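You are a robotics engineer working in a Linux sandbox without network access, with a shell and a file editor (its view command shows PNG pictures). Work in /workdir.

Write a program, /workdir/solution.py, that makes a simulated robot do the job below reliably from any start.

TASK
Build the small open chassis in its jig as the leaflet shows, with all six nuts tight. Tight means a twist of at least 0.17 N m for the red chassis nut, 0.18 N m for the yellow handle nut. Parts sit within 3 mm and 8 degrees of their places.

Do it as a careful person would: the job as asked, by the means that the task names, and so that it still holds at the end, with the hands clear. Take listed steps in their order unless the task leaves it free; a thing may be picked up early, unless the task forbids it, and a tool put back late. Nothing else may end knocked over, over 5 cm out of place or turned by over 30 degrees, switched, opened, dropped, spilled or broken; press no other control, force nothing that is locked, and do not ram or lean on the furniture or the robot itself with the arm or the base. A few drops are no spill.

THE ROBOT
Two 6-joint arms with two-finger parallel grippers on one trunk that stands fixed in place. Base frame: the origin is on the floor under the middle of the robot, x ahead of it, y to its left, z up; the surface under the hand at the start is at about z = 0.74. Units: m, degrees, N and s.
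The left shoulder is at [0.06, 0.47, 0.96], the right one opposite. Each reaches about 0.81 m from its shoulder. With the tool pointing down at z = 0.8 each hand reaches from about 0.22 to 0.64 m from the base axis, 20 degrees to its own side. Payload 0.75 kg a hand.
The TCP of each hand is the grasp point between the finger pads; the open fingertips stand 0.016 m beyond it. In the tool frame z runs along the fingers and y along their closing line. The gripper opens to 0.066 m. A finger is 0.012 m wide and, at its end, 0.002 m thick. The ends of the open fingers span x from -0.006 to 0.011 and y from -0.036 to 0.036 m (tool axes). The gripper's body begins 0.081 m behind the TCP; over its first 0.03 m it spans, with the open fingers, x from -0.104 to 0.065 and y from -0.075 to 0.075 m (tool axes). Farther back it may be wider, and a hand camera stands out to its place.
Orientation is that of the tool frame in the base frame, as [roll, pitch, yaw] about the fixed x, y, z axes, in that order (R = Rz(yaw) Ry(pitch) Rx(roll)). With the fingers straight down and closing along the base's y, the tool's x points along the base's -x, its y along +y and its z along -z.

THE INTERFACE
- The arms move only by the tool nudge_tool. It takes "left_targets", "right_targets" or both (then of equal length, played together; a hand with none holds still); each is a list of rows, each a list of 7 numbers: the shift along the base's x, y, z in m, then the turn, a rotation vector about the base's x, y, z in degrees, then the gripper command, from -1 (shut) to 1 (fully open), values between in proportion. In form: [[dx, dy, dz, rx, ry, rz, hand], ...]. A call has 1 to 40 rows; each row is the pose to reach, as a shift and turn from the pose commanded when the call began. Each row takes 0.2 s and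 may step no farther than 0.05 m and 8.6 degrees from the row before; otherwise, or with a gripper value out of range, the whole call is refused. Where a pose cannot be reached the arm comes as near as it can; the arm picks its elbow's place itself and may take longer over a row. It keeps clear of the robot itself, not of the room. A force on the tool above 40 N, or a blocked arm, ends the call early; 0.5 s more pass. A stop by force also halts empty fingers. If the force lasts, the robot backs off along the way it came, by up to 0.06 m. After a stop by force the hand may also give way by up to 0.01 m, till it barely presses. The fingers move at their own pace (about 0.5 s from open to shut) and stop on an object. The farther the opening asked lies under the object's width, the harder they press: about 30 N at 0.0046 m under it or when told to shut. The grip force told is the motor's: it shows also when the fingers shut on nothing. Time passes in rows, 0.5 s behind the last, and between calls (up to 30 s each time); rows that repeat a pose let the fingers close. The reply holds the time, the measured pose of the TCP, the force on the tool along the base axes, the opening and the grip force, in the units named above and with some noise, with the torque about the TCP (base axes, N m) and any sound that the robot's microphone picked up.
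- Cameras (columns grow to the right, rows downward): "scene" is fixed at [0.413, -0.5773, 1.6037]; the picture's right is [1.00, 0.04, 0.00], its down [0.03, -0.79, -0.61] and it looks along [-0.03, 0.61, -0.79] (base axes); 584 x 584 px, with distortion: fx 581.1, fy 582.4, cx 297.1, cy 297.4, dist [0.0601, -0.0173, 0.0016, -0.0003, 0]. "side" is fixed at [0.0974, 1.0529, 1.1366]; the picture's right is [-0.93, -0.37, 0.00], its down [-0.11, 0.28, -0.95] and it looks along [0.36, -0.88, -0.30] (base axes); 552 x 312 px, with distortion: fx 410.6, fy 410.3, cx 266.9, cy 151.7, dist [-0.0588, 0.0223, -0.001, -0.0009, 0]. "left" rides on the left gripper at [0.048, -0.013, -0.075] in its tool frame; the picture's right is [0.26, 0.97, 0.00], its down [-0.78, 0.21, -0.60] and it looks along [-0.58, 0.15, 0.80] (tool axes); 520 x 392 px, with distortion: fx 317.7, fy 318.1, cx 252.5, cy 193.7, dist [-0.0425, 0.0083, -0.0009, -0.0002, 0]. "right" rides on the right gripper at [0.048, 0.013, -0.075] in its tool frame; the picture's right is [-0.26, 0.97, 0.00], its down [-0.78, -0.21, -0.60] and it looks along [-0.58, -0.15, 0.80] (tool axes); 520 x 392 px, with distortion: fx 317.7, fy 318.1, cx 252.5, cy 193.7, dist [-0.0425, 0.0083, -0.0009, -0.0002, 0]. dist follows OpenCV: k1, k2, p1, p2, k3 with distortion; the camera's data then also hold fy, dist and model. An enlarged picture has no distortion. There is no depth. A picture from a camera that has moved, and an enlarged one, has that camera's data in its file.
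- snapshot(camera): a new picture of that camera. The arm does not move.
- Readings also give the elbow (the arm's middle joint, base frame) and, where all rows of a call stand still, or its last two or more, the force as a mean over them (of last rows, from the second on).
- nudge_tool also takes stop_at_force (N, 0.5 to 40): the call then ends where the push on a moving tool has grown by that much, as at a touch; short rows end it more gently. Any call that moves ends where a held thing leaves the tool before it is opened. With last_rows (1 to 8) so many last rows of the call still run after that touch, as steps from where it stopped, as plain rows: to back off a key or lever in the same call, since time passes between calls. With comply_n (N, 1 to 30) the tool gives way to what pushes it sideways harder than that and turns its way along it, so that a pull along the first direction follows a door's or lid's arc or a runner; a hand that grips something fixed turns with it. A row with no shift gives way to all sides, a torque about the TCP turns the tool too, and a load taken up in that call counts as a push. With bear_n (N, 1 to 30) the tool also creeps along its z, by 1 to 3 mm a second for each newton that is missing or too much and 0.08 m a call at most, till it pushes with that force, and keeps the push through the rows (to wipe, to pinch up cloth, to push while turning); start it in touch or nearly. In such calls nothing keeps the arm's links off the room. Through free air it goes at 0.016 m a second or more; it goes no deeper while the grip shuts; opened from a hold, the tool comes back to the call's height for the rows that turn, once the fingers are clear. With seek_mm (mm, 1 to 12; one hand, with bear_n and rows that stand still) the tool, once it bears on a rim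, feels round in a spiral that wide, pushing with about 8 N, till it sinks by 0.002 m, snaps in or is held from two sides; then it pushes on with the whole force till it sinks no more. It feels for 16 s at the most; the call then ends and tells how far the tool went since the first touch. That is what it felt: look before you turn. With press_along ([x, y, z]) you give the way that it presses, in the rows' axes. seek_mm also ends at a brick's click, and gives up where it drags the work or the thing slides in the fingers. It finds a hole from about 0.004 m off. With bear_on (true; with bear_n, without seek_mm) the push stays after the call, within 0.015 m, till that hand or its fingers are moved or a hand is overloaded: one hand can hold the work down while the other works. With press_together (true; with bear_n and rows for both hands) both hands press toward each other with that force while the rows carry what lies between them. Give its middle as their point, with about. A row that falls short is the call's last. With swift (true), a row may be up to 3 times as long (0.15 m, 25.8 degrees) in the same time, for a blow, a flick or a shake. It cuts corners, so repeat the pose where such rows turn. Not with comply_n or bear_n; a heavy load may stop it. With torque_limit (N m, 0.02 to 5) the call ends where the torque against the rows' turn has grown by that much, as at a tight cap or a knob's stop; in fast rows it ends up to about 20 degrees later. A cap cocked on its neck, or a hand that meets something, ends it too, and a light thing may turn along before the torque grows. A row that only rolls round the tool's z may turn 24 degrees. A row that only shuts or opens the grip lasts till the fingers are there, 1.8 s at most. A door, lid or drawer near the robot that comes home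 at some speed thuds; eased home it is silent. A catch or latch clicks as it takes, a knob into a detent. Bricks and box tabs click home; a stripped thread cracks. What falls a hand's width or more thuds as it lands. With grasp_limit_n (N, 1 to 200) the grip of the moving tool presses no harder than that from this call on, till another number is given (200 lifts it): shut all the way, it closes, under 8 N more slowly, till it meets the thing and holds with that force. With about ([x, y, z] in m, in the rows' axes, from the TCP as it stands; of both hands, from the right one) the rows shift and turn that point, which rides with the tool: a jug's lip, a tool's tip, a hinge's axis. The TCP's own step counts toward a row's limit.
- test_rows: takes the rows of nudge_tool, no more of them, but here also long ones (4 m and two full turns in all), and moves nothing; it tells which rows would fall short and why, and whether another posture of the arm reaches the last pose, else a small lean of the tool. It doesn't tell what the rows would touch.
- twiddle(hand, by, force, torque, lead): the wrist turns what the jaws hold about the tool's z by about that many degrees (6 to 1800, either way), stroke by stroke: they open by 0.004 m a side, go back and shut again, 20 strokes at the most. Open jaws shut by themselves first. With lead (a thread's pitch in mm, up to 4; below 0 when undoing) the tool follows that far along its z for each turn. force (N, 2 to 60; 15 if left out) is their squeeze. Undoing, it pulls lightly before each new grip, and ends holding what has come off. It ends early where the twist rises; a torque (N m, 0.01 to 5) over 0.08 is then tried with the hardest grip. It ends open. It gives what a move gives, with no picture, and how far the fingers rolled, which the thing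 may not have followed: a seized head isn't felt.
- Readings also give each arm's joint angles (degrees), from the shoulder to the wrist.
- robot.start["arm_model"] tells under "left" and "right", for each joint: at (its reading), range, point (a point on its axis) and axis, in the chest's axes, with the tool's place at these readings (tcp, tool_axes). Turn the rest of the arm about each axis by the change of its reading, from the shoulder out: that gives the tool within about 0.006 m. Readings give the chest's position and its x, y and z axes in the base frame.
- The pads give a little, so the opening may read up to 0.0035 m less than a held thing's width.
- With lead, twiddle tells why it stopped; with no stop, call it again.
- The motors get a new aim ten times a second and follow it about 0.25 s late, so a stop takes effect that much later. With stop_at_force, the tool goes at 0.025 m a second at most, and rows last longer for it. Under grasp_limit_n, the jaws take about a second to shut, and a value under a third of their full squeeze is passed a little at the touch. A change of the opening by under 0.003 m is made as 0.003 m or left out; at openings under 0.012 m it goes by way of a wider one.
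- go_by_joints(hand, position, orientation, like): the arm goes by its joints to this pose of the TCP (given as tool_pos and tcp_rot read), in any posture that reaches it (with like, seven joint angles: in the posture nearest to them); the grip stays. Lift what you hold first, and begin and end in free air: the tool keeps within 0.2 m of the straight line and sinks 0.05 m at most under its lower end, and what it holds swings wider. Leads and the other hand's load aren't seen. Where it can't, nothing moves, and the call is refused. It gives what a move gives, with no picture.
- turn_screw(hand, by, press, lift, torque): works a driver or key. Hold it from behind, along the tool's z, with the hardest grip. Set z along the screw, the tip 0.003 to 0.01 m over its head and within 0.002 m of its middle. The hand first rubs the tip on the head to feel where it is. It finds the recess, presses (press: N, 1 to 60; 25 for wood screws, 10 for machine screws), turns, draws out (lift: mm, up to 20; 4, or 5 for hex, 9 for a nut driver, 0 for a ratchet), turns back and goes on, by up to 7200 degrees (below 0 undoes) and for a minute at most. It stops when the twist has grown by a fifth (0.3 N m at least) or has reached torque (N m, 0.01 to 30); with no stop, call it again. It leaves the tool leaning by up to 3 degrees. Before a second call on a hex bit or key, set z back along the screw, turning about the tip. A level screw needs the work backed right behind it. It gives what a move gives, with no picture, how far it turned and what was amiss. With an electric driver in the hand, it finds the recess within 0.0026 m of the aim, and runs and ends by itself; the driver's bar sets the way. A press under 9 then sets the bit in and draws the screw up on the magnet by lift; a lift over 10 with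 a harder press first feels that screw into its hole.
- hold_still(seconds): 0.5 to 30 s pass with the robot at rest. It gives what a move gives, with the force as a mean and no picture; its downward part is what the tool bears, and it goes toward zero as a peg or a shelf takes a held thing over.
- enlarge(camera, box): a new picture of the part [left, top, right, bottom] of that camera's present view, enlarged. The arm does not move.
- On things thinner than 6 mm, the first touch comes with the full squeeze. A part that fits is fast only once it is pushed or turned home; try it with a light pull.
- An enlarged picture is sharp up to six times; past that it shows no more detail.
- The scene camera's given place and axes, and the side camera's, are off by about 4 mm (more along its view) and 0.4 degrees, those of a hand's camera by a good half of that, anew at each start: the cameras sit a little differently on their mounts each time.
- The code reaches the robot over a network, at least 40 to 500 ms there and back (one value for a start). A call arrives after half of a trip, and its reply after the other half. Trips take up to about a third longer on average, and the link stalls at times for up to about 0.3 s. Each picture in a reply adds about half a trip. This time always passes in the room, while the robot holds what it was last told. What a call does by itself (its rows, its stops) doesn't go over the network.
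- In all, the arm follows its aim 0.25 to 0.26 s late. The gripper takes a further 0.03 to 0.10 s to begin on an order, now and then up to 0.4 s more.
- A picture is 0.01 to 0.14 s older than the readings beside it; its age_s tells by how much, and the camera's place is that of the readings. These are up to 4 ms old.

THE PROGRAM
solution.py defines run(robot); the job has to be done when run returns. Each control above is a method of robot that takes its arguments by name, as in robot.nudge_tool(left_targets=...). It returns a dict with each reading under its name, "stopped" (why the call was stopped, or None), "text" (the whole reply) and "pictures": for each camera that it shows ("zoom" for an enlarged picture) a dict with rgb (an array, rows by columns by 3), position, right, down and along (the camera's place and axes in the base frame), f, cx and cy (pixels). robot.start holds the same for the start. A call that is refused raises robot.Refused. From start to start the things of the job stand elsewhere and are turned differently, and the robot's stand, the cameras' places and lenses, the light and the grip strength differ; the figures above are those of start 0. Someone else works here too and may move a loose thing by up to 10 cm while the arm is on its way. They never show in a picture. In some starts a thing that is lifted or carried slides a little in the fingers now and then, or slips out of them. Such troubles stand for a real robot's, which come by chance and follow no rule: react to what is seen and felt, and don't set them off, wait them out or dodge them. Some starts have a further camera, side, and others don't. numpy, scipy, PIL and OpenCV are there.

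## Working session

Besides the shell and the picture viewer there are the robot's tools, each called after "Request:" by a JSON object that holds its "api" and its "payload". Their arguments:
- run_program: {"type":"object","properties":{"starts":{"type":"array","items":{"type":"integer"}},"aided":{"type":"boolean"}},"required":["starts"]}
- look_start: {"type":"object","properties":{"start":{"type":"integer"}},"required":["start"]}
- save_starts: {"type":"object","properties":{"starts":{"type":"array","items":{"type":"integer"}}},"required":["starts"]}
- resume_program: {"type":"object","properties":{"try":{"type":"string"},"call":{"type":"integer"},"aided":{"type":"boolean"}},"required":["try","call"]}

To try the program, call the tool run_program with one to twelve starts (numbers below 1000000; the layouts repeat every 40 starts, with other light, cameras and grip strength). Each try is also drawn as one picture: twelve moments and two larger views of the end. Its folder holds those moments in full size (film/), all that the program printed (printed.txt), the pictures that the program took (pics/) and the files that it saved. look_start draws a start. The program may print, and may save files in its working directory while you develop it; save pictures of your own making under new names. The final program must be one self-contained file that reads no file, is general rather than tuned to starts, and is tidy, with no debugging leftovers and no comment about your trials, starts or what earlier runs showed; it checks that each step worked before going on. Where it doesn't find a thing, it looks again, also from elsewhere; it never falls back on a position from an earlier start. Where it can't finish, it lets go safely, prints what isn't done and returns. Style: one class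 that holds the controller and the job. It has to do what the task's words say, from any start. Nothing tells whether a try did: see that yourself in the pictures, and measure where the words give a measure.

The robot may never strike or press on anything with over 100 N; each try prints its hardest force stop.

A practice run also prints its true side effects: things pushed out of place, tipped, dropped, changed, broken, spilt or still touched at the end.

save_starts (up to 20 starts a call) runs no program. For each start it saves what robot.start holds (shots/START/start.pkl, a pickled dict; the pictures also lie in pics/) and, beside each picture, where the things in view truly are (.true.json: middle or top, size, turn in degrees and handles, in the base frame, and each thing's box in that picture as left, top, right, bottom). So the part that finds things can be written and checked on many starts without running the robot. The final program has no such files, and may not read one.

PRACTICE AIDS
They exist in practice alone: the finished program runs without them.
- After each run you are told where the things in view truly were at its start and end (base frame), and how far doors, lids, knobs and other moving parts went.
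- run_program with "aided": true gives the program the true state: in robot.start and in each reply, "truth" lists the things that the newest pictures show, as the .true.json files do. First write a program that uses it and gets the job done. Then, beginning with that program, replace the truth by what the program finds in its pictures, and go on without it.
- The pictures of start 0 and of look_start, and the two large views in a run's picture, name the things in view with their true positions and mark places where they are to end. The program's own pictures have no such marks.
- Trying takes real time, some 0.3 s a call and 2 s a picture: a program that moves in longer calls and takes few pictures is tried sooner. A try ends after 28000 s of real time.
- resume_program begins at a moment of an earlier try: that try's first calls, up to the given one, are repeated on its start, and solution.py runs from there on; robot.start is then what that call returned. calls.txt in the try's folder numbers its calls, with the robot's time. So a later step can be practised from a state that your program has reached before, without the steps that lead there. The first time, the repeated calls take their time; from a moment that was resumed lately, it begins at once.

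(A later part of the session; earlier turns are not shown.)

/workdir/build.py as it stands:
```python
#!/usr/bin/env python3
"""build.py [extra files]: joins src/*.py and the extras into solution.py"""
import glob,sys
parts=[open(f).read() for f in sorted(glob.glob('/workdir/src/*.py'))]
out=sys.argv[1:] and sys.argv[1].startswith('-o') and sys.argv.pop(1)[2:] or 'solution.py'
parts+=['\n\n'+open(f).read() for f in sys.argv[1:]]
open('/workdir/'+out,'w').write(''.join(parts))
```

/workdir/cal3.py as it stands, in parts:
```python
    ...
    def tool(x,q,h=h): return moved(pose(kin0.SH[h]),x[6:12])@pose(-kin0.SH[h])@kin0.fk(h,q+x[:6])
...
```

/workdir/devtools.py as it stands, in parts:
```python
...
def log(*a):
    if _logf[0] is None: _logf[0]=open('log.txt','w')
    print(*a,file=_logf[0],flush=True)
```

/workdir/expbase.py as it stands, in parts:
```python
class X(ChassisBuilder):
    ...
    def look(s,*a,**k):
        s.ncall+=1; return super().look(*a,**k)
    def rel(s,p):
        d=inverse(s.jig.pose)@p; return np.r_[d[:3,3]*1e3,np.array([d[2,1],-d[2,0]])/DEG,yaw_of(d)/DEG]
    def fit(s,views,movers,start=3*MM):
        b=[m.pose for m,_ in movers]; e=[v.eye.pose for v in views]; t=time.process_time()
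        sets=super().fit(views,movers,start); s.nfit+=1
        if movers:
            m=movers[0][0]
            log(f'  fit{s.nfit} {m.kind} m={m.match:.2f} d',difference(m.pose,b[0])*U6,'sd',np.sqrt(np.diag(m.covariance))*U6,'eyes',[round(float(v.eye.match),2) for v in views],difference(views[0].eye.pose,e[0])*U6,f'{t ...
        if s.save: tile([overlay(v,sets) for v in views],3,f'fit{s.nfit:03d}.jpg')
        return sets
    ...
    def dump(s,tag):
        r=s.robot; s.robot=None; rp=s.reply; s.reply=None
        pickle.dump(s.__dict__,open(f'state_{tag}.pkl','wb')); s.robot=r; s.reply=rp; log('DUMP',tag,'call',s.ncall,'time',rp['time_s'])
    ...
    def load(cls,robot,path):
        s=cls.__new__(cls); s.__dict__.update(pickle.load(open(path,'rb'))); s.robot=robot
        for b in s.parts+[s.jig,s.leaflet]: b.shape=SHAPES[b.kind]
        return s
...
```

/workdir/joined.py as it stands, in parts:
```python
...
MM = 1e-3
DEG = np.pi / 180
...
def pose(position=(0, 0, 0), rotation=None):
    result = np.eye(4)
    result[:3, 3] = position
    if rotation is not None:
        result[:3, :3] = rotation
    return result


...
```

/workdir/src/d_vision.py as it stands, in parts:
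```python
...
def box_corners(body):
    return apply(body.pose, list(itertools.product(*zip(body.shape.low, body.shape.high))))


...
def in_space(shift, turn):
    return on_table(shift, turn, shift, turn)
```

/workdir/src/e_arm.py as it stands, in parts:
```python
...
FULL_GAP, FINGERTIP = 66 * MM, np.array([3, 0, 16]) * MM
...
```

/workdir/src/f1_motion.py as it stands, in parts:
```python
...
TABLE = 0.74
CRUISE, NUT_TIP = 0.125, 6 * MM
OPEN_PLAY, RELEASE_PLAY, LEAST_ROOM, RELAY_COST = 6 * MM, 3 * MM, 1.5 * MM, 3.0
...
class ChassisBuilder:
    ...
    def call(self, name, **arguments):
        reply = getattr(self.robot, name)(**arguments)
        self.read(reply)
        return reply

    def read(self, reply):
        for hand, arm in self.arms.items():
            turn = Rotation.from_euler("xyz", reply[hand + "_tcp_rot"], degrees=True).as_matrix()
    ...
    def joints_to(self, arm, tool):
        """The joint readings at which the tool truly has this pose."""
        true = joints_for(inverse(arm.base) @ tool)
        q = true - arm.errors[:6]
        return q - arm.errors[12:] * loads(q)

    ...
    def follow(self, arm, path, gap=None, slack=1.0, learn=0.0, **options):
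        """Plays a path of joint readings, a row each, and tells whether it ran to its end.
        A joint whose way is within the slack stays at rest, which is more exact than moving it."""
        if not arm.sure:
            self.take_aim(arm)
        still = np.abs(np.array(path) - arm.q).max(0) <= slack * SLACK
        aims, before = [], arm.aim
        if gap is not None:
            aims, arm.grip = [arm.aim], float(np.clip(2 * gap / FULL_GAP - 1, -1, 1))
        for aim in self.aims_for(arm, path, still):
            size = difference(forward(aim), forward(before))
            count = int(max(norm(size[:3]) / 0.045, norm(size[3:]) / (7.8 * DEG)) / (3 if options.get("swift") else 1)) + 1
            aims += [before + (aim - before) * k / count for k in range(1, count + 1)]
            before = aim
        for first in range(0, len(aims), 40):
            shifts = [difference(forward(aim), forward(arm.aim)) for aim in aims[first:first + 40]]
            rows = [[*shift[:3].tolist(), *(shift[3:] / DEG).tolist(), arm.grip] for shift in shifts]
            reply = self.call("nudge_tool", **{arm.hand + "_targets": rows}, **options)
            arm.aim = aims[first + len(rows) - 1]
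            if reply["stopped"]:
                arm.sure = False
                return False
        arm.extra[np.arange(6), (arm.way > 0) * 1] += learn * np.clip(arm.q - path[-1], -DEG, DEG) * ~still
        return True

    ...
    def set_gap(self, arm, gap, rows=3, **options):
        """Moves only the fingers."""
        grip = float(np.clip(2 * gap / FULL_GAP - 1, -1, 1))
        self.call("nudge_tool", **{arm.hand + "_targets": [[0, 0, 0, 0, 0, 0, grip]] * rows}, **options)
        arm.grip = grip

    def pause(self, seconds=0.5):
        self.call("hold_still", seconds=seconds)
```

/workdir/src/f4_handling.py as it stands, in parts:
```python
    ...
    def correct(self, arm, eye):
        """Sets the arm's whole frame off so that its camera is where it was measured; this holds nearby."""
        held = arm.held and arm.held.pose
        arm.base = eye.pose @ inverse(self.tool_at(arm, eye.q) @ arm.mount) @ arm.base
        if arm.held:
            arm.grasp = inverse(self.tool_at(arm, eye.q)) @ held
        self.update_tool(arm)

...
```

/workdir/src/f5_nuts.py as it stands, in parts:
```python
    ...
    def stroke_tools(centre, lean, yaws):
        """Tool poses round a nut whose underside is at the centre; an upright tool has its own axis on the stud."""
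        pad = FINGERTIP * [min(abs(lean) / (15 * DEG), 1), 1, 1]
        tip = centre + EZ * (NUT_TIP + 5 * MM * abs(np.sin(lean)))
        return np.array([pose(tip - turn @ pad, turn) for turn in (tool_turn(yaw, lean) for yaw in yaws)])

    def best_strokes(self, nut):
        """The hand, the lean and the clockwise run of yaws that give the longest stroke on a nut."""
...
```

View /workdir/start0/pics/000_scene.png

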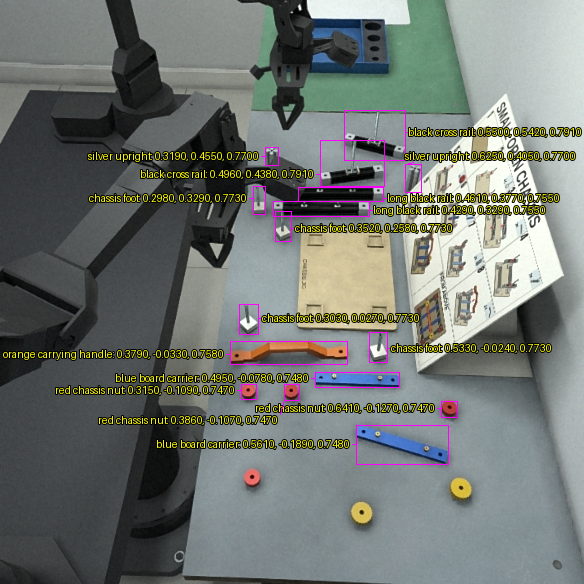

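```bash
cd /workdir && cat runs/018_start0/log.txt | cut -c1-260; ls runs/018_start0; cat util.py
```

```text
left 0.0 [-225.  -547.5]
  travel left True [ -32.51   21.88   99.94   -1.1    56.65 -163.77] [-0.05 -0.3   0.34 -0.12 -0.23  0.32] 0.3s
  fit59 red m=0.65 d [ 0.16  0.15 -0.02 -0.11  0.07  1.55] sd [0.11 0.16 0.06 0.31 0.34 1.54] eyes [0.65, 0.6] [ 0.33  0.17  0.65 -0.09 -0.12 -0.11] 0.3s
  SEE above [ -60.07   89.84   68.74   -0.1    -0.01 -106.82] tool [-62.1   91.04 100.13   0.14   0.34 -45.72] 0.0342
    settle 4 0.35 [ 1.83 -0.84  6.11 -0.27 -0.34 -0.13]
  fit60 red m=0.54 d [-0.03  0.14  0.03 -0.11  0.08  1.18] sd [0.12 0.17 0.07 0.39 0.37 1.69] eyes [0.63, 0.56] [ 0.03  0.02  0.02 -0.12 -0.07 -0.07] 0.3s
  SEE ready [ -60.1    89.97   68.77   -0.14   -0.14 -105.64] tool [-59.64  89.58  75.41   0.16   0.14 -45.53] 0.0342
DUMP ready call 393 time 618.2
0 10 t 624.5 tq [ 0.05 -0.01  0.02] F [ 6.6 -3.9 -6.5] lag [ 0.15  0.07  0.13 -0.05 -0.19 -0.23] aim-q 0.4993283615217007 0.0217 7.9 tool [-59.86  90.98  73.73]
   real 12.400948762893677
  fit61 red m=0.55 d [-0.03  0.31 -0.89  0.04 -0.   -1.35] sd [0.13 0.17 0.07 0.41 0.4  1.71] eyes [0.62, 0.57] [ 0.05 -0.07  0.03  0.06  0.01  0.04] 0.3s
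  SEE 0 [ -60.12   90.28   67.89   -0.15   -0.1  -106.99] tool [-60.    88.17  76.06   0.15   0.06 -45.15] 0.0296
1 10 t 634.8 tq [-0.03 -0.06  0.05] F [-2.4  0.9  4.7] lag [ 0.21  0.01 -0.06 -0.22 -0.04 -0.27] aim-q 0.5406184900905695 0.0217 8.3 tool [-59.18  90.41  73.57]
   real 11.982538938522339
2 10 t 643.8 tq [-0.06  0.03  0.09] F [-1.2  1.  -0.9] lag [ 0.12  0.01 -0.03  0.17  0.14 -0.33] aim-q 0.605815989878669 0.0217 8.6 tool [-59.64  91.33  73.41]
   real 10.40170168876648
  fit62 red m=0.53 d [-0.15 -0.01 -1.77 -0.27  0.24 -0.38] sd [0.13 0.17 0.07 0.41 0.39 1.69] eyes [0.62, 0.57] [ 0.    0.32 -0.02 -0.05  0.05  0.07] 0.3s
  SEE 2 [ -60.27   90.27   66.12   -0.3    -0.42 -107.37] tool [-59.43  91.22  73.73   0.03   0.15 -44.75] 0.0296
3 10 t 654.1 tq [-0.08 -0.24  0.06] F [-2.9  1.7  5.1] lag [-0.06 -0.02  0.01  0.18  0.06 -0.49] aim-q 0.7669939004164256 0.0217 8.5 tool [-60.29  90.22  71.69]
   real 10.833231449127197
4 10 t 663.3 tq [-0.17  0.03  0.11] F [ 1.4 -1.   0.7] lag [ 0.01 -0.01 -0.14 -0.04 -0.03 -0.14] aim-q 0.41343796416205064 0.0217 8.4 tool [-59.19  89.34  72.26]
   real 10.607896566390991
  fit63 red m=0.52 d [ 0.02  0.18 -1.76  0.21  0.    0.52] sd [0.13 0.17 0.07 0.41 0.43 1.7 ] eyes [0.6, 0.58] [-0.03 -0.19 -0.08 -0.02 -0.08 -0.02] 0.3s
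  SEE 4 [ -60.25   90.45   64.36   -0.37   -0.22 -106.85] tool [-62.42  91.24  70.21   0.13   0.32 -45.06] 0.0296
5 10 t 673.5 tq [-0.12 -0.08  0.04] F [-2.2  1.7  1.8] lag [ 0.04  0.24 -0.34 -0.18  0.14 -0.24] aim-q 0.5087485610797734 0.022 9.1 tool [-59.26  89.12  69.53]
   real 11.46519160270691
6 10 t 683.0 tq [ 0.14  0.06 -0.04] F [-2.1  2.2  1.3] lag [ 0.27  0.12 -0.29 -0.17 -0.07  0.18] aim-q 0.0957827926288893 0.0133 2.4 tool [-57.64  90.15  70.23]
   real 13.598023891448975
  fit64 red m=0.56 d [ 0.16 -0.39 -1.62 -0.28 -0.07 -0.57] sd [0.13 0.16 0.07 0.38 0.42 1.7 ] eyes [0.61, 0.58] [-0.39  0.15 -0.06  0.01 -0.06 -0.12] 0.3s
  SEE 6 [ -60.09   90.06   62.74   -0.22   -0.47 -107.43] tool [-62.    89.63  70.53   0.16   0.08 -45.23] 0.0304
STOPPED stopped in row 8 (left hand): the held thing left the tool; the commanded pose is now the measured one
7 10 t 691.8 tq [ 0.07 -0.12  0.  ] F [-1.2  1.   4.4] lag [  -1.36    0.07   -0.17   -0.89    1.29 -212.74] aim-q 213.00914752750563 0.0141 3.3 tool [-70.4   81.57  68.76]
calls.txt
film
film.png
fit059.jpg
fit060.jpg
fit061.jpg
fit062.jpg
fit063.jpg
fit064.jpg
log.txt
pics
printed.txt
solution.py
state_ready.pkl
import numpy as np, cv2, json, pickle, glob
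def proj(p,X):
    X=np.asarray(X,float)-np.asarray(p['position'])
    z=X@np.asarray(p['along']); x=X@np.asarray(p['right'])/z; y=X@np.asarray(p['down'])/z
    if p.get('dist') is not None:
        k1,k2,p1,p2,k3=p['dist']; r=x*x+y*y; g=1+r*(k1+r*(k2+r*k3))
        x,y=x*g+2*p1*x*y+p2*(r+2*x*x), y*g+p1*(r+2*y*y)+2*p2*x*y
    return np.stack([p['f']*x+p['cx'],p.get('fy',p['f'])*y+p['cy']],-1)
def ortho(p,z=0.748,x0=0.15,x1=0.85,y0=-0.6,y1=0.7,res=0.002):
    xs=np.arange(x1,x0,-res); ys=np.arange(y1,y0,-res)
    X,Y=np.meshgrid(xs,ys,indexing='ij'); uv=proj(p,np.stack([X,Y,np.full_like(X,z)],-1)).astype(np.float32)
    return cv2.remap(p['rgb'],uv[...,0],uv[...,1],cv2.INTER_LINEAR)
def loadpic(fn):
    j=json.load(open(fn[:-3]+'json')); 
    for k in ('position','right','down','along'): j[k]=np.array(j[k])
    j['rgb']=cv2.imread(fn)[...,::-1].copy(); return j
def tile(ims,cols,fn):
    h=max(i.shape[0] for i in ims); w=max(i.shape[1] for i in ims); rows=-(-len(ims)//cols)
    W=np.zeros((h*rows,w*cols,3),np.uint8)
    for k,i in enumerate(ims):
        if i.ndim==2: i=np.dstack([i]*3)
        W[h*(k//cols):h*(k//cols)+i.shape[0],w*(k%cols):w*(k%cols)+i.shape[1]]=i
    cv2.imwrite(fn,W[...,::-1])
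def plot(panels,fn,w=900,h=220,cols=2):
    ims=[]; C=[(200,0,0),(0,140,0),(0,0,220),(200,120,0),(160,0,160),(0,150,150),(0,0,0)]
    for title,series in panels:
        im=np.full((h,w,3),255,np.uint8)
        series=[(np.arange(len(s)),np.asarray(s,float)) if not isinstance(s,tuple) else (np.asarray(s[0],float),np.asarray(s[1],float)) for s in series]
        x0=min(s[0].min() for s in series);x1=max(s[0].max() for s in series);y0=min(s[1].min() for s in series);y1=max(s[1].max() for s in series)+1e-9
        for k in range(5):
            y=h-10-k*(h-30)//4; cv2.line(im,(45,y),(w,y),(225,225,225)); cv2.putText(im,'%.3g'%(y0+k*(y1-y0)/4),(0,y),0,0.4,(0,0,0))
        for (x,y),c in zip(series,C*3):
            P=np.c_[50+(x-x0)/(x1-x0+1e-9)*(w-60),h-10-(y-y0)/(y1-y0)*(h-30)].astype(np.int32)
            cv2.polylines(im,[P],False,c,1,cv2.LINE_AA)
            for p in P: cv2.circle(im,tuple(int(v) for v in p),2,c,-1)
        cv2.putText(im,title+'  x %.3g..%.3g'%(x0,x1),(50,12),0,0.45,(0,0,0)); ims.append(im)
    tile(ims,cols,fn)
```

```bash
cd /workdir && sed -i 's/        pad = FINGERTIP \* \[min(abs(lean) \/ (15 \* DEG), 1), 1, 1\]/        pad = FINGERTIP/' src/f5_nuts.py && sed -i 's/CRUISE, NUT_TIP = 0.125, 6 \* MM/CRUISE, NUT_TIP = 0.125, 4.5 * MM/' src/f1_motion.py && cat > exp8.py <<'EOF'
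def see(s,a,p,tag):
    views=[s.look(cam,box_corners(p),0.015) for cam in (a.hand,'side')]
    s.fit(views,[(p,in_space(2*MM,2*DEG))],2*MM); s.correct(a,views[0].eye); log('  SEE',tag,s.rel(p.pose),'tool',s.rel(a.tool@pose(FINGERTIP)),a.gap)
def run(robot):
    s=X.load(robot,'/workdir/runs/018_start0/state_ready.pkl'); s.pause(0.5); a=s.arms['left']
    p=[p for p in s.parts if p.kind=='red' and p.pose[2,3]>0.78][0]
    b=s.best_strokes(p); log(b.arm.hand,b.lean/DEG,b.yaws[[0,-1]]/DEG)
    fine=b.yaws; b.yaws=b.yaws[::3]; f=pose(FINGERTIP)
    c=p.pose[:3,3].copy(); seat=(s.jig.pose@p.place)[2,3]
    for k in range(6):
        path=[s.joints_to(a,t) for t in s.stroke_tools(c,b.lean,b.yaws)]
        t0=time.time()
        if k==0: s.follow(a,path[:1]*2)
        s.set_gap(a,21.7*MM,rows=2)
        s.follow(a,path+path[-1:],swift=True)
        log(k,'t',s.reply['time_s'],'tq',a.torque,'F',a.force,'lag',(a.q-path[-1])/DEG,'aim-q',(a.aim-a.q)[5]/DEG,a.gap,a.squeeze,'tool',s.rel(a.tool@f)[:3])
        s.follow(a,path[::-1],gap=b.gap,swift=True); log('   real',time.time()-t0)
        c[2]-=0.88*MM
    see(s,a,p,'down'); s.dump('near')
    c=p.pose[:3,3].copy(); c[2]=seat
    for rep in range(2):
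        path=[s.joints_to(a,t) for t in s.stroke_tools(c,b.lean,fine)]
        s.follow(a,path[:1]*2); s.set_gap(a,0,rows=3)
        for k in range(2,len(path),2):
            ok=s.follow(a,path[k-1:k+1])
            log(rep,k*7.5,'tq',a.torque,'F',a.force,'aim-q',round((a.aim-a.q)[5]/DEG,2),a.gap,a.squeeze,'tool',s.rel(a.tool@f)[:3])
            if not ok: return
            if k%12==0: see(s,a,p,k)
            if rep and k>12: break
        s.follow(a,path[k::-3]+path[:1],gap=b.gap,swift=True); see(s,a,p,'open')
EOF
python3 build.py devtools.py expbase.py exp8.py
```

```text
(no output)
```

Request:
{"api": "resume_program", "payload": {"try": "018_start0", "call": 393}}

```text
start 0: the program ran to its end; ended at 739 s after 69 calls; force stops 1, the hardest at 64 N; side effects: none; picture: runs/019_start0/film.png
truly, at the start (base frame, m): chassis foot middle [0.298, 0.329, 0.773], turned -86.0 degrees; chassis foot middle [0.303, 0.027, 0.773], turned 134.0 degrees; chassis foot middle [0.352, 0.258, 0.773], turned -58.0 degrees; chassis foot middle [0.533, -0.024, 0.773], turned -162.0 degrees; long black rail middle [0.429, 0.329, 0.755], turned 1.0 degrees; black cross rail middle [0.496, 0.438, 0.791], turned 13.0 degrees; silver upright middle [0.319, 0.455, 0.77], turned -45.0 degrees; blue board carrier middle [0.495, -0.078, 0.748], turned 0.0 degrees; long black rail middle [0.461, 0.377, 0.755], turned 2.0 degrees; black cross rail middle [0.55, 0.542, 0.791], turned -21.0 degrees; silver upright middle [0.625, 0.405, 0.77], turned 64.0 degrees; blue board carrier middle [0.561, -0.189, 0.748], turned -16.0 degrees; orange carrying handle middle [0.379, -0.033, 0.758], turned 5.0 degrees; red chassis nut middle [0.315, -0.109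, 0.747], turned -87.0 degrees; red chassis nut middle [0.641, -0.127, 0.747], turned 156.0 degrees; red chassis nut middle [0.386, -0.107, 0.747], turned 89.0 degrees
truly, at the end (base frame, m): chassis foot middle [0.427, 0.208, 0.785], turned -70.0 degrees; chassis foot middle [0.541, 0.24, 0.782], turned 179.0 degrees; chassis foot middle [0.54, 0.06, 0.781], turned -90.0 degrees; chassis foot middle [0.458, 0.046, 0.759], turned -124.0 degrees; long black rail middle [0.458, 0.125, 0.773], turned -69.0 degrees; black cross rail middle [0.487, 0.219, 0.837], turned 17.0 degrees; silver upright middle [0.319, 0.455, 0.77], turned -45.0 degrees; blue board carrier middle [0.495, -0.078, 0.748], turned 0.0 degrees; long black rail middle [0.54, 0.15, 0.778], turned -91.0 degrees; black cross rail middle [0.55, 0.542, 0.791], turned -21.0 degrees; silver upright middle [0.625, 0.405, 0.77], turned 64.0 degrees; blue board carrier middle [0.561, -0.189, 0.748], turned -16.0 degrees; orange carrying handle middle [0.379, -0.033, 0.758], turned 5.0 degrees; red chassis nut middle [0.429, 0.203, 0.815], turned 90.0 degrees; red chassis nut middle [0.641, -0.127, 0.747], turned 156.0 degrees; red chassis nut middle [0.386, -0.107, 0.747], turned 89.0 degrees
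```

```bash
cd /workdir && cat runs/019_start0/log.txt | cut -c1-230
```

```text
left 0.0 [-225.  -547.5]
0 t 627.5 tq [-0.12 -0.26  0.01] F [ 5.6 -4.2 -0.3] lag [-0.    0.18 -0.27  0.13  0.1  -0.2 ] aim-q 0.4707255513084814 0.022 2.3 tool [-59.03  89.75  73.12]
   real 14.094363451004028
STOPPED stopped in row 2 (left hand): the held thing left the tool; the commanded pose is now the measured one
1 t 637.7 tq [-0.07  0.11  0.11] F [ 4.3 -4.1  0.1] lag [ 0.3   0.04  0.03 -0.75 -0.36 -0.12] aim-q 0.39368049174621855 0.0213 28.4 tool [-59.22  89.42  71.96]
   real 11.936461210250854
2 t 647.3 tq [-0.12 -0.25  0.02] F [ 9.2 -6.3 -0.2] lag [ 0.26  0.77 -0.11 -0.58 -0.54 -0.04] aim-q 0.31753641208305394 0.022 2.4 tool [-59.37  89.72  66.3 ]
   real 10.933479070663452
3 t 657.2 tq [0.02 0.   0.04] F [ 8.7 -5.8  0.1] lag [ 0.22  0.77 -0.05 -0.68 -0.29  0.17] aim-q 0.10781213921152276 0.022 2.5 tool [-60.75  89.95  65.2 ]
   real 12.598304748535156
STOPPED stopped in row 2 (left hand): the held thing left the tool; the commanded pose is now the measured one
4 t 667.3 tq [-0.26 -0.29  0.08] F [-5.1  1.8 -2.5] lag [ 0.4   0.38  0.6  -1.37 -0.82  0.57] aim-q -0.3012324989446231 0.0213 27.8 tool [-62.44  90.15  64.45]
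   real 19.179911613464355
STOPPED stopped in row 10 (left hand): the force on the tool passed its limit at 64 N (the readings are from after the stop); the commanded pose is now the measured one
5 t 675.8 tq [0.07 0.27 0.11] F [-7.6  5.1  2.4] lag [  -1.43    0.58    2.04   -0.45    0.35 -164.23] aim-q 164.50104826312412 0.022 0.0 tool [-86.65  90.93  56.68]
   real 14.387828826904297
  fit61 red m=0.08 d [ 1.9  -2.23 -0.97  1.43  1.56  0.04] sd [0.31 0.44 0.17 1.17 1.02 1.99] eyes [0.17, 0.32] [-0.11  1.21 -0.86 -0.3   0.05  0.05] 0.2s
  SEE down [ -58.2    87.73   67.81   -2.02    0.83 -105.61] tool [-59.09  91.11  70.02   0.1   -0.27 -45.35] 0.03
DUMP near call 416 time 682.2
0 15.0 tq [0.01 0.06 0.  ] F [-7.2  4.3  2.6] aim-q -0.09 0.0 23.1 tool [-57.24  87.61  67.12]
0 30.0 tq [0.19 0.23 0.  ] F [-1.9  0.4  3.1] aim-q 0.34 0.0 23.2 tool [-57.72  87.44  67.12]
0 45.0 tq [-0.11 -0.26  0.04] F [-7.7  5.4  0.4] aim-q 0.61 0.0 22.7 tool [-57.39  88.17  66.93]
0 60.0 tq [-0.01 -0.1  -0.02] F [-7.6  4.7  1.5] aim-q 0.22 0.0 22.9 tool [-57.85  89.08  66.64]
0 75.0 tq [ 0.02 -0.13 -0.04] F [-4.6  3.4  1.5] aim-q -0.13 0.0 23.1 tool [-57.09  87.89  68.31]
0 90.0 tq [-0.02 -0.02 -0.01] F [-6.9  4.4  1.2] aim-q 0.21 0.0 23.5 tool [-56.83  87.63  67.84]
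  fit62 red m=0.03 d [ 0.99 -0.13  0.19 -0.04  0.54  0.02] sd [0.95 0.86 0.51 1.8  1.8  2.  ] eyes [0.25, 0.35] [-0.81 -1.14  0.94  0.09 -0.06  0.08] 0.3s
  SEE 12 [ -57.21   87.6    67.99   -2.54    0.64 -105.6 ] tool [ -58.06   86.84   68.95   -0.11    0.06 -135.08] 0.0
0 105.0 tq [ 0.08  0.   -0.05] F [-6.9  4.6  2.7] aim-q 0.0 0.0 23.3 tool [-58.18  86.99  68.56]
0 120.0 tq [ 0.07 -0.02 -0.07] F [-5.3  3.2  0.7] aim-q 0.03 0.0 23.0 tool [-58.55  87.8   67.88]
0 135.0 tq [-0.08 -0.19  0.  ] F [-7.6  5.4  2. ] aim-q 0.39 0.0 23.4 tool [-58.42  87.73  68.17]
0 150.0 tq [-0.1  -0.21  0.01] F [-7.7  5.5  1. ] aim-q 0.27 0.0 23.3 tool [-57.42  87.21  68.08]
0 165.0 tq [-0.06 -0.22 -0.05] F [ 4.2 -2.4 -4.7] aim-q -0.02 0.0 23.5 tool [-57.29  87.36  69.69]
0 180.0 tq [ 0.09 -0.02 -0.04] F [-2.5  1.2  3.1] aim-q -0.01 0.0 23.4 tool [-58.51  86.6   67.52]
  fit63 red m=0.02 d [ 0.72  0.6  -0.5  -0.3   0.24  0.01] sd [0.75 1.2  0.68 1.84 1.76 2.  ] eyes [0.38, 0.37] [ 0.83  0.52 -0.49  0.1   0.46  0.2 ] 0.3s
  SEE 24 [ -56.49   88.19   67.49   -2.69    0.29 -105.58] tool [-58.28  87.56  66.87  -0.35  -0.48 134.81] 0.0
0 195.0 tq [-0.1  -0.03 -0.01] F [ 7.4 -4.7 -5.1] aim-q 0.28 0.0 23.1 tool [-57.77  86.98  68.88]
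0 210.0 tq [-0.05  0.03  0.09] F [ 7.9 -4.3 -5.3] aim-q 0.4 0.0 23.1 tool [-58.09  87.37  67.89]
0 225.0 tq [0.12 0.28 0.05] F [ 7.4 -5.9 -4.8] aim-q 0.12 0.0 23.2 tool [-57.99  87.05  67.89]
0 240.0 tq [0.08 0.23 0.06] F [ 9.9 -6.8 -4.6] aim-q 0.15 0.0 23.0 tool [-56.52  87.06  68.06]
0 255.0 tq [ 0.01 -0.15 -0.06] F [ 9.5 -6.3 -5.6] aim-q 0.03 0.0 23.6 tool [-56.88  86.72  67.97]
0 270.0 tq [-0.04 -0.17 -0.08] F [ 8.  -4.8 -5.7] aim-q 0.24 0.0 23.4 tool [-57.69  87.05  67.68]
  fit64 red m=0.03 d [ 2.68 -0.5  -0.9  -0.34  0.74  0.02] sd [0.45 0.53 0.45 1.64 1.52 1.99] eyes [0.26, 0.38] [ 0.76  0.02 -0.51  0.04  0.14  0.03] 0.2s
  SEE 36 [ -53.81   87.68   66.59   -3.31   -0.23 -105.57] tool [-57.01  87.06  67.74  -0.41   0.29  44.96] 0.0
0 285.0 tq [0.13 0.25 0.01] F [11.5 -6.8 -4.6] aim-q 0.46 0.0 22.7 tool [-56.84  86.68  67.68]
0 300.0 tq [ 0.12  0.03 -0.05] F [10.1 -7.2 -5.8] aim-q 0.01 0.0 23.0 tool [-56.94  88.02  68.17]
0 315.0 tq [0.04 0.02 0.01] F [ 8.2 -5.7 -4.6] aim-q 0.19 0.0 22.7 tool [-56.59  89.26  67.49]
  fit65 red m=0.09 d [-2.22  3.23 -1.76 -0.97  0.15  0.07] sd [0.34 0.43 0.14 1.18 1.09 1.99] eyes [0.19, 0.31] [ 1.5   0.62 -0.44 -0.15 -0.02 -0.03] 0.2s
  SEE open [ -56.01   90.92   64.83   -3.2    -1.21 -105.5 ] tool [-54.88  87.74  68.48   0.33   0.49 -44.81] 0.03
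1 15.0 tq [ 0.16  0.21 -0.03] F [-5.2  3.   3.1] aim-q 0.2 0.0 23.9 tool [-57.09  88.23  67.27]
1 30.0 tq [-0.23 -0.17  0.06] F [-4.5  2.2 -1.1] aim-q 0.27 0.0 23.4 tool [-56.56  87.61  68.95]
1 45.0 tq [0.06 0.21 0.05] F [-5.1  3.   2.1] aim-q 0.26 0.0 23.6 tool [-57.73  88.43  67.19]
1 60.0 tq [ 0.21  0.17 -0.02] F [-3.7  1.3  2.6] aim-q 0.31 0.0 23.3 tool [-57.95  87.69  67.37]
1 75.0 tq [ 0.18  0.22 -0.03] F [-5.   3.4  2. ] aim-q 0.01 0.0 23.5 tool [-58.25  88.28  67.06]
1 90.0 tq [-0.18 -0.3  -0.02] F [-6.6  4.2  1.7] aim-q 0.37 0.0 23.4 tool [-57.15  88.38  66.66]
  fit66 red m=0.03 d [ 0.87  0.    0.92  0.1   0.34 -0.01] sd [0.94 1.77 0.84 1.84 1.8  2.  ] eyes [0.31, 0.33] [-0.66  1.12  0.71 -0.45  0.3   0.19] 0.2s
  SEE 12 [ -55.14   90.92   65.76   -3.55   -1.21 -105.5 ] tool [ -59.42   88.94   67.19    0.13   -0.44 -135.4 ] 0.0
1 105.0 tq [-0.21 -0.17  0.07] F [-3.3  2.3 -3.5] aim-q 0.44 0.0 23.5 tool [-58.46  88.44  68.1 ]
  fit67 red m=0.12 d [-0.23  5.27  0.21  1.68 -0.58 -0.06] sd [0.4  0.37 0.13 1.03 1.29 2.  ] eyes [0.18, 0.33] [ 0.86  1.51 -4.12 -0.    0.15 -0.11] 0.2s
  SEE open [ -55.35   96.19   65.96   -3.43    0.56 -105.56] tool [-57.78  90.13  64.5    0.45  -0.06 -45.58] 0.03
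```

View /workdir/runs/019_start0/film.png

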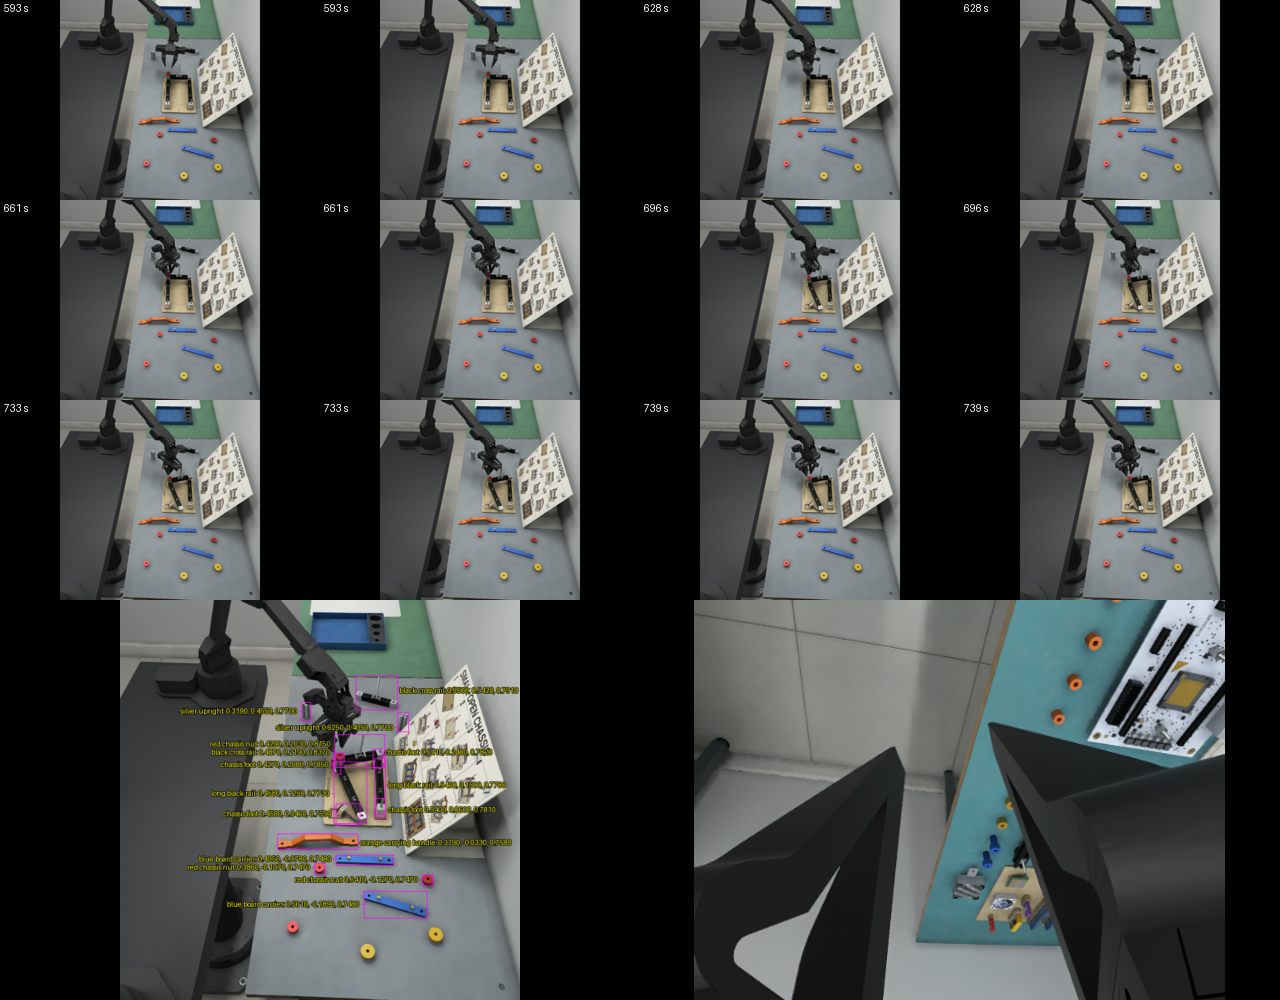

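```bash
cd /workdir && python3 - <<'EOF'
import re
p='src/f1_motion.py'; t=open(p).read()
t=t.replace("""        reply = getattr(self.robot, name)(**arguments)
        self.read(reply)
        return reply
""","""        reply = getattr(self.robot, name)(**arguments)
        self.read(reply)
        for arm in self.arms.values():
            arm.sure = arm.sure and not reply["stopped"]
        return reply
""")
t=t.replace("""            if reply["stopped"]:
                arm.sure = False
                return False
""","""            if reply["stopped"]:
                return False
""")
t=t.replace("NUT_TIP = 0.125, 4.5 * MM","NUT_TIP = 0.125, 6 * MM")
open(p,'w').write(t)
p='exp8.py'; t=open(p).read()
t=t.replace("""        s.set_gap(a,21.7*MM,rows=2)
        s.follow(a,path+path[-1:],swift=True)
""","""        if not s.follow(a,path+path[-1:],gap=19.5*MM,swift=True): return
""")
open(p,'w').write(t)
EOF
python3 build.py devtools.py expbase.py exp8.py
```

```text
(no output)
```

Request:
{"api": "resume_program", "payload": {"try": "018_start0", "call": 393}}

```text
start 0: the program ran to its end; ended at 730 s after 62 calls; force stops 0; side effects: none; picture: runs/020_start0/film.png
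truly, at the start (base frame, m): chassis foot middle [0.298, 0.329, 0.773], turned -86.0 degrees; chassis foot middle [0.303, 0.027, 0.773], turned 134.0 degrees; chassis foot middle [0.352, 0.258, 0.773], turned -58.0 degrees; chassis foot middle [0.533, -0.024, 0.773], turned -162.0 degrees; long black rail middle [0.429, 0.329, 0.755], turned 1.0 degrees; black cross rail middle [0.496, 0.438, 0.791], turned 13.0 degrees; silver upright middle [0.319, 0.455, 0.77], turned -45.0 degrees; blue board carrier middle [0.495, -0.078, 0.748], turned 0.0 degrees; long black rail middle [0.461, 0.377, 0.755], turned 2.0 degrees; black cross rail middle [0.55, 0.542, 0.791], turned -21.0 degrees; silver upright middle [0.625, 0.405, 0.77], turned 64.0 degrees; blue board carrier middle [0.561, -0.189, 0.748], turned -16.0 degrees; orange carrying handle middle [0.379, -0.033, 0.758], turned 5.0 degrees; red chassis nut middle [0.315, -0.109, 0.747], turned -87.0 degrees; red chassis nut middle [0.641, -0.127, 0.747], turned 156.0 degrees; red chassis nut middle [0.386, -0.107, 0.747], turned 89.0 degrees
truly, at the end (base frame, m): chassis foot middle [0.42, 0.24, 0.781], turned -92.0 degrees; chassis foot middle [0.54, 0.24, 0.781], turned 180.0 degrees; chassis foot middle [0.54, 0.06, 0.781], turned -90.0 degrees; chassis foot middle [0.42, 0.06, 0.781], turned -90.0 degrees; long black rail middle [0.42, 0.149, 0.778], turned -90.0 degrees; black cross rail middle [0.481, 0.239, 0.834], turned 0.0 degrees; silver upright middle [0.319, 0.455, 0.77], turned -45.0 degrees; blue board carrier middle [0.495, -0.078, 0.748], turned 0.0 degrees; long black rail middle [0.541, 0.149, 0.778], turned -90.0 degrees; black cross rail middle [0.55, 0.542, 0.791], turned -21.0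 degrees; silver upright middle [0.625, 0.405, 0.77], turned 64.0 degrees; blue board carrier middle [0.561, -0.189, 0.748], turned -16.0 degrees; orange carrying handle middle [0.379, -0.033, 0.758], turned 5.0 degrees; red chassis nut middle [0.42, 0.24, 0.81], turned -150.0 degrees; red chassis nut middle [0.641, -0.127, 0.747], turned 156.0 degrees; red chassis nut middle [0.386, -0.107, 0.747], turned 89.0 degrees
```

```bash
cd /workdir && cat runs/020_start0/log.txt | cut -c1-200 | grep -v '^  fit'
```

```text
left 0.0 [-225.  -547.5]
0 t 626.7 tq [-0.2  -0.13  0.1 ] F [ 8.5 -5.9 -0.4] lag [ 0.01  0.1  -0.11  0.03 -0.12 -0.41] aim-q 0.6815752483546069 0.0217 16.5 tool [-59.21  89.63  74.5 ]
   real 12.008832454681396
1 t 635.5 tq [-0.06 -0.17 -0.05] F [ 9.8 -6.6 -0.4] lag [-0.   -0.02 -0.09  0.18 -0.06 -0.31] aim-q 0.5820764334953336 0.0217 14.2 tool [-59.08  89.93  74.42]
   real 11.877623319625854
2 t 643.8 tq [0.   0.11 0.05] F [ 9.8 -6.3  0. ] lag [ 0.   -0.04 -0.06  0.03 -0.09 -0.31] aim-q 0.5845941177045295 0.0217 14.2 tool [-59.3   89.6   73.61]
   real 10.617403030395508
3 t 652.5 tq [0.11 0.16 0.02] F [10.4 -7.5 -0.4] lag [ 0.05  0.12 -0.2   0.02 -0.04 -0.33] aim-q 0.607253384568694 0.0217 14.6 tool [-58.82  89.72  72.12]
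   real 12.113165855407715
4 t 661.4 tq [0.11 0.31 0.09] F [ 9.1 -6.9  0.6] lag [ 0.02 -0.14 -0.03  0.09 -0.12 -0.52] aim-q 0.7944170141538108 0.0217 14.6 tool [-59.06  89.81  72.41]
   real 13.21161413192749
5 t 670.2 tq [0.09 0.2  0.02] F [10.7 -6.6  0.4] lag [-0.02 -0.14 -0.05  0.11 -0.02 -0.35] aim-q 0.6192797363603773 0.0217 15.0 tool [-59.37  89.71  71.61]
   real 13.236956596374512
  SEE down [ -60.17   90.13   63.47   -0.25   -0.35 -106.76] tool [-59.57  89.44  71.73  -0.1   -0.06 -45.22] 0.0296
DUMP near call 409 time 674.5
0 15.0 tq [ 0.24  0.07 -0.04] F [-4.6  2.9  3.6] aim-q 0.4 0.0213 29.3 tool [-59.19  90.28  69.39]
0 30.0 tq [ 0.14  0.04 -0.03] F [-4.2  1.9  3.9] aim-q 0.61 0.0213 29.3 tool [-59.16  90.28  69.4 ]
0 45.0 tq [ 0.26  0.23 -0.04] F [-3.9  2.9  3.7] aim-q 0.44 0.0213 30.3 tool [-59.31  90.27  69.38]
0 60.0 tq [ 0.08 -0.01  0.01] F [-5.7  3.9  4. ] aim-q 0.52 0.0213 30.3 tool [-59.01  90.12  69.29]
0 75.0 tq [ 0.01 -0.17 -0.02] F [-5.5  4.5  2.7] aim-q -0.03 0.0213 29.8 tool [-59.05  90.22  69.11]
0 90.0 tq [ 0.   -0.26 -0.06] F [-8.8  5.3  3. ] aim-q 0.3 0.0213 29.8 tool [-59.03  89.9   69.21]
  SEE 12 [ -59.73   90.18   63.12    0.29    0.3  -107.28] tool [ -59.91   89.7    69.61   -0.06    0.13 -135.12] 0.0213
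0 105.0 tq [-0.01 -0.24 -0.01] F [-8.4  5.7  3.3] aim-q 0.46 0.0213 30.2 tool [-59.53  89.3   69.51]
0 120.0 tq [ 0.   -0.25 -0.04] F [-7.4  5.6  2.8] aim-q 0.21 0.0213 29.9 tool [-59.68  89.48  69.42]
0 135.0 tq [ 0.   -0.01  0.  ] F [-6.5  4.4  1.5] aim-q 1.06 0.0213 29.7 tool [-60.04  89.    69.42]
0 150.0 tq [0.18 0.27 0.07] F [-2.5  2.5  2.6] aim-q 0.73 0.0213 30.2 tool [-59.86  89.19  69.24]
0 165.0 tq [-0.15 -0.32  0.02] F [ 5.9 -4.3 -7.9] aim-q 0.31 0.0213 30.3 tool [-60.21  89.41  69.5 ]
0 180.0 tq [-0.21 -0.27  0.12] F [-6.2  3.8  2. ] aim-q 0.97 0.0213 29.5 tool [-60.07  89.43  69.22]
  SEE 24 [ -60.05   89.94   62.71    0.37   -0.3  -107.25] tool [-60.12  89.94  68.29   0.21  -0.35 135.64] 0.0213
0 195.0 tq [0.21 0.27 0.07] F [11.8 -7.1 -4.8] aim-q 0.63 0.0213 29.8 tool [-60.26  90.    67.94]
0 210.0 tq [-0.05 -0.09  0.06] F [ 7.6 -4.2 -5.7] aim-q 0.54 0.0213 30.2 tool [-60.3   89.8   68.13]
0 225.0 tq [0.13 0.24 0.09] F [12.3 -7.7 -6.4] aim-q 0.77 0.0213 30.0 tool [-60.29  89.81  67.84]
0 240.0 tq [-0.09 -0.41  0.01] F [ 1.1 -0.4 -6.6] aim-q 0.64 0.0213 30.2 tool [-60.34  89.64  67.94]
0 255.0 tq [-0.09 -0.47 -0.01] F [ 6.3 -2.2 -5.9] aim-q 0.5 0.0213 29.8 tool [-60.15  89.53  67.93]
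0 270.0 tq [0.13 0.27 0.19] F [10.6 -6.9 -4.8] aim-q 1.11 0.0213 30.1 tool [-60.36  89.59  67.84]
  SEE 36 [ -59.78   89.77   62.44    0.34    0.03 -107.31] tool [-60.16  89.64  67.72  -0.38   0.19  45.63] 0.0213
0 285.0 tq [0.19 0.17 0.17] F [10.9 -8.4 -5.4] aim-q 1.75 0.0213 29.5 tool [-60.15  89.74  67.62]
0 300.0 tq [-0.01 -0.23  0.38] F [ 7.  -5.2 -5.1] aim-q 2.73 0.0213 30.3 tool [-60.24  90.08  67.43]
0 315.0 tq [-0.07  0.06  0.49] F [ 8.8 -4.3 -5.8] aim-q 3.02 0.022 29.7 tool [-59.97  89.98  67.62]
  SEE open [ -60.23   90.15   62.64   -0.22   -0.31 -106.39] tool [-60.39  90.3   69.37  -0.13   0.02 -45.53] 0.03
1 15.0 tq [0.17 0.28 0.15] F [-3.8  2.1  1.8] aim-q 1.38 0.0228 30.3 tool [-59.62  89.85  67.93]
1 30.0 tq [ 0.01 -0.01 -0.01] F [-3.7  3.7  1. ] aim-q 0.1 0.0217 29.7 tool [-59.55  90.35  68.04]
1 45.0 tq [ 0.06 -0.07  0.37] F [-6.4  3.2  2. ] aim-q 2.17 0.022 30.1 tool [-59.56  91.49  67.86]
1 60.0 tq [0.21 0.16 0.15] F [-3.3  2.9  2.4] aim-q 1.39 0.0228 29.8 tool [-58.73  92.23  67.87]
1 75.0 tq [0.06 0.15 0.  ] F [-6.   4.3  1.7] aim-q 0.32 0.022 29.8 tool [-58.77  91.51  68.56]
1 90.0 tq [-0.21 -0.17  0.5 ] F [-7.2  5.1  0.7] aim-q 3.19 0.0217 30.1 tool [-57.56  92.08  68.66]
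  SEE 12 [ -59.93   90.29   62.59    0.31    0.42 -107.06] tool [ -58.43   91.84   69.03    0.08    0.12 -132.12] 0.0217
1 105.0 tq [-0.08 -0.34  0.25] F [-6.7  5.8 -0.9] aim-q 1.88 0.0228 29.4 tool [-56.34  92.77  69.01]
  SEE open [ -60.22   90.23   62.67   -0.09   -0.38 -107.68] tool [-59.6   90.07  70.35  -0.05  -0.18 -45.28] 0.0296
```

```bash
cd /workdir && grep -h SOUND runs/*/log.txt | cut -c1-250 | head -5; python3 - <<'EOF'
import pickle,numpy as np
JP=pickle.load(open('jigs.pkl','rb'))
for n in range(20):
    r=pickle.load(open(f'shots/{n}/start.pkl','rb')); P=r['pictures']
    print(n,JP[n][:2,3].round(2),'scene',np.round(P['scene']['position'],2),round(P['scene']['f']),P['scene']['rgb'].shape[:2],'side',np.round(P['side']['position'],2) if 'side' in P else None, np.round(r['left_tool_pos'],2),np.round(r['right_tool_pos'],2))
EOF
```

```text
0 [0.47 0.15] scene [ 0.41 -0.58  1.6 ] 581 (584, 584) side [0.1  1.05 1.14] [0.36 0.32 0.99] [ 0.29 -0.01  1.01]
1 [0.48 0.15] scene [ 0.49 -0.56  1.71] 537 (584, 584) side [-0.12  0.97  1.29] [0.4  0.4  1.05] [ 0.35 -0.05  1.03]
2 [ 0.47 -0.  ] scene [ 0.17 -0.79  1.39] 714 (584, 584) side [0.21 0.85 1.21] [0.39 0.16 0.98] [ 0.38 -0.17  0.98]
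3 [0.48 0.05] scene [-0.19 -0.92  2.23] 780 (584, 584) side [0.03 1.24 1.21] [0.35 0.23 1.02] [ 0.33 -0.12  0.99]
4 [0.42 0.03] scene [-0.41 -0.9   2.15] 780 (584, 584) side [ 0.01 -0.82  1.28] [0.28 0.06 1.06] [ 0.35 -0.22  1.02]
5 [0.48 0.16] scene [ 0.67 -0.42  1.68] 531 (584, 584) side [ 0.12 -0.79  1.07] [0.43 0.4  1.03] [ 0.29 -0.    0.95]
6 [0.48 0.11] scene [-0.3  -0.84  2.18] 780 (584, 584) side [0.01 0.97 1.06] [0.36 0.22 0.99] [ 0.28 -0.08  1.04]
7 [ 0.48 -0.05] scene [ 0.67 -0.8   1.47] 552 (584, 584) side [-0.49 -1.29  1.6 ] [0.34 0.1  0.98] [ 0.36 -0.2   1.  ]
8 [0.43 0.01] scene [ 0.41 -0.99  1.82] 729 (584, 584) side [ 0.05 -0.91  1.13] [0.36 0.21 1.07] [ 0.28 -0.07  1.04]
9 [0.49 0.05] scene [ 0.53 -1.12  1.56] 780 (584, 584) side [0.09 0.87 1.19] [0.32 0.15 1.  ] [ 0.33 -0.12  0.99]
10 [0.43 0.1 ] scene [ 0.62 -0.48  1.66] 505 (584, 584) side [0.08 0.96 1.29] [0.4  0.32 1.01] [0.29 0.   0.95]
11 [0.48 0.05] scene [-0.27 -0.94  2.24] 780 (584, 584) side [-0.02 -1.24  1.19] [0.35 0.22 1.02] [ 0.4  -0.12  0.97]
12 [0.53 0.1 ] scene [ 0.11 -0.67  1.46] 617 (584, 584) side [ 0.5  -1.15  1.41] [0.44 0.3  0.98] [ 0.28 -0.08  1.07]
13 [0.53 0.  ] scene [ 0.29 -0.74  1.57] 578 (584, 584) side [-0.1  -1.17  1.35] [0.37 0.19 1.03] [ 0.27 -0.1   1.07]
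14 [0.43 0.06] scene [-0.42  0.9   2.22] 780 (584, 584) side [0.19 0.98 1.26] [0.39 0.22 1.01] [ 0.35 -0.04  0.97]
15 [ 0.53 -0.  ] scene [0.67 0.52 1.69] 579 (584, 584) side [0.2  0.87 1.12] [0.26 0.13 1.08] [ 0.34 -0.07  1.02]
16 [0.42 0.1 ] scene [-0.26 -0.88  2.19] 780 (584, 584) side [0.01 0.89 1.3 ] [0.39 0.32 1.05] [ 0.35 -0.06  0.99]
17 [0.51 0.15] scene [ 0.15 -0.59  1.52] 591 (584, 584) side [-0.12  1.19  1.38] [0.39 0.26 0.97] [ 0.29 -0.03  1.08]
18 [0.43 0.06] scene [ 0.3  -0.56  1.75] 504 (584, 584) side [-0.01 -0.84  1.3 ] [0.44 0.28 0.97] [ 0.27 -0.09  1.08]
19 [0.53 0.06] scene [ 0.07 -0.7   1.96] 706 (584, 584) side [0.14 0.95 1.17] [0.41 0.33 1.08] [ 0.29 -0.03  1.04]
```

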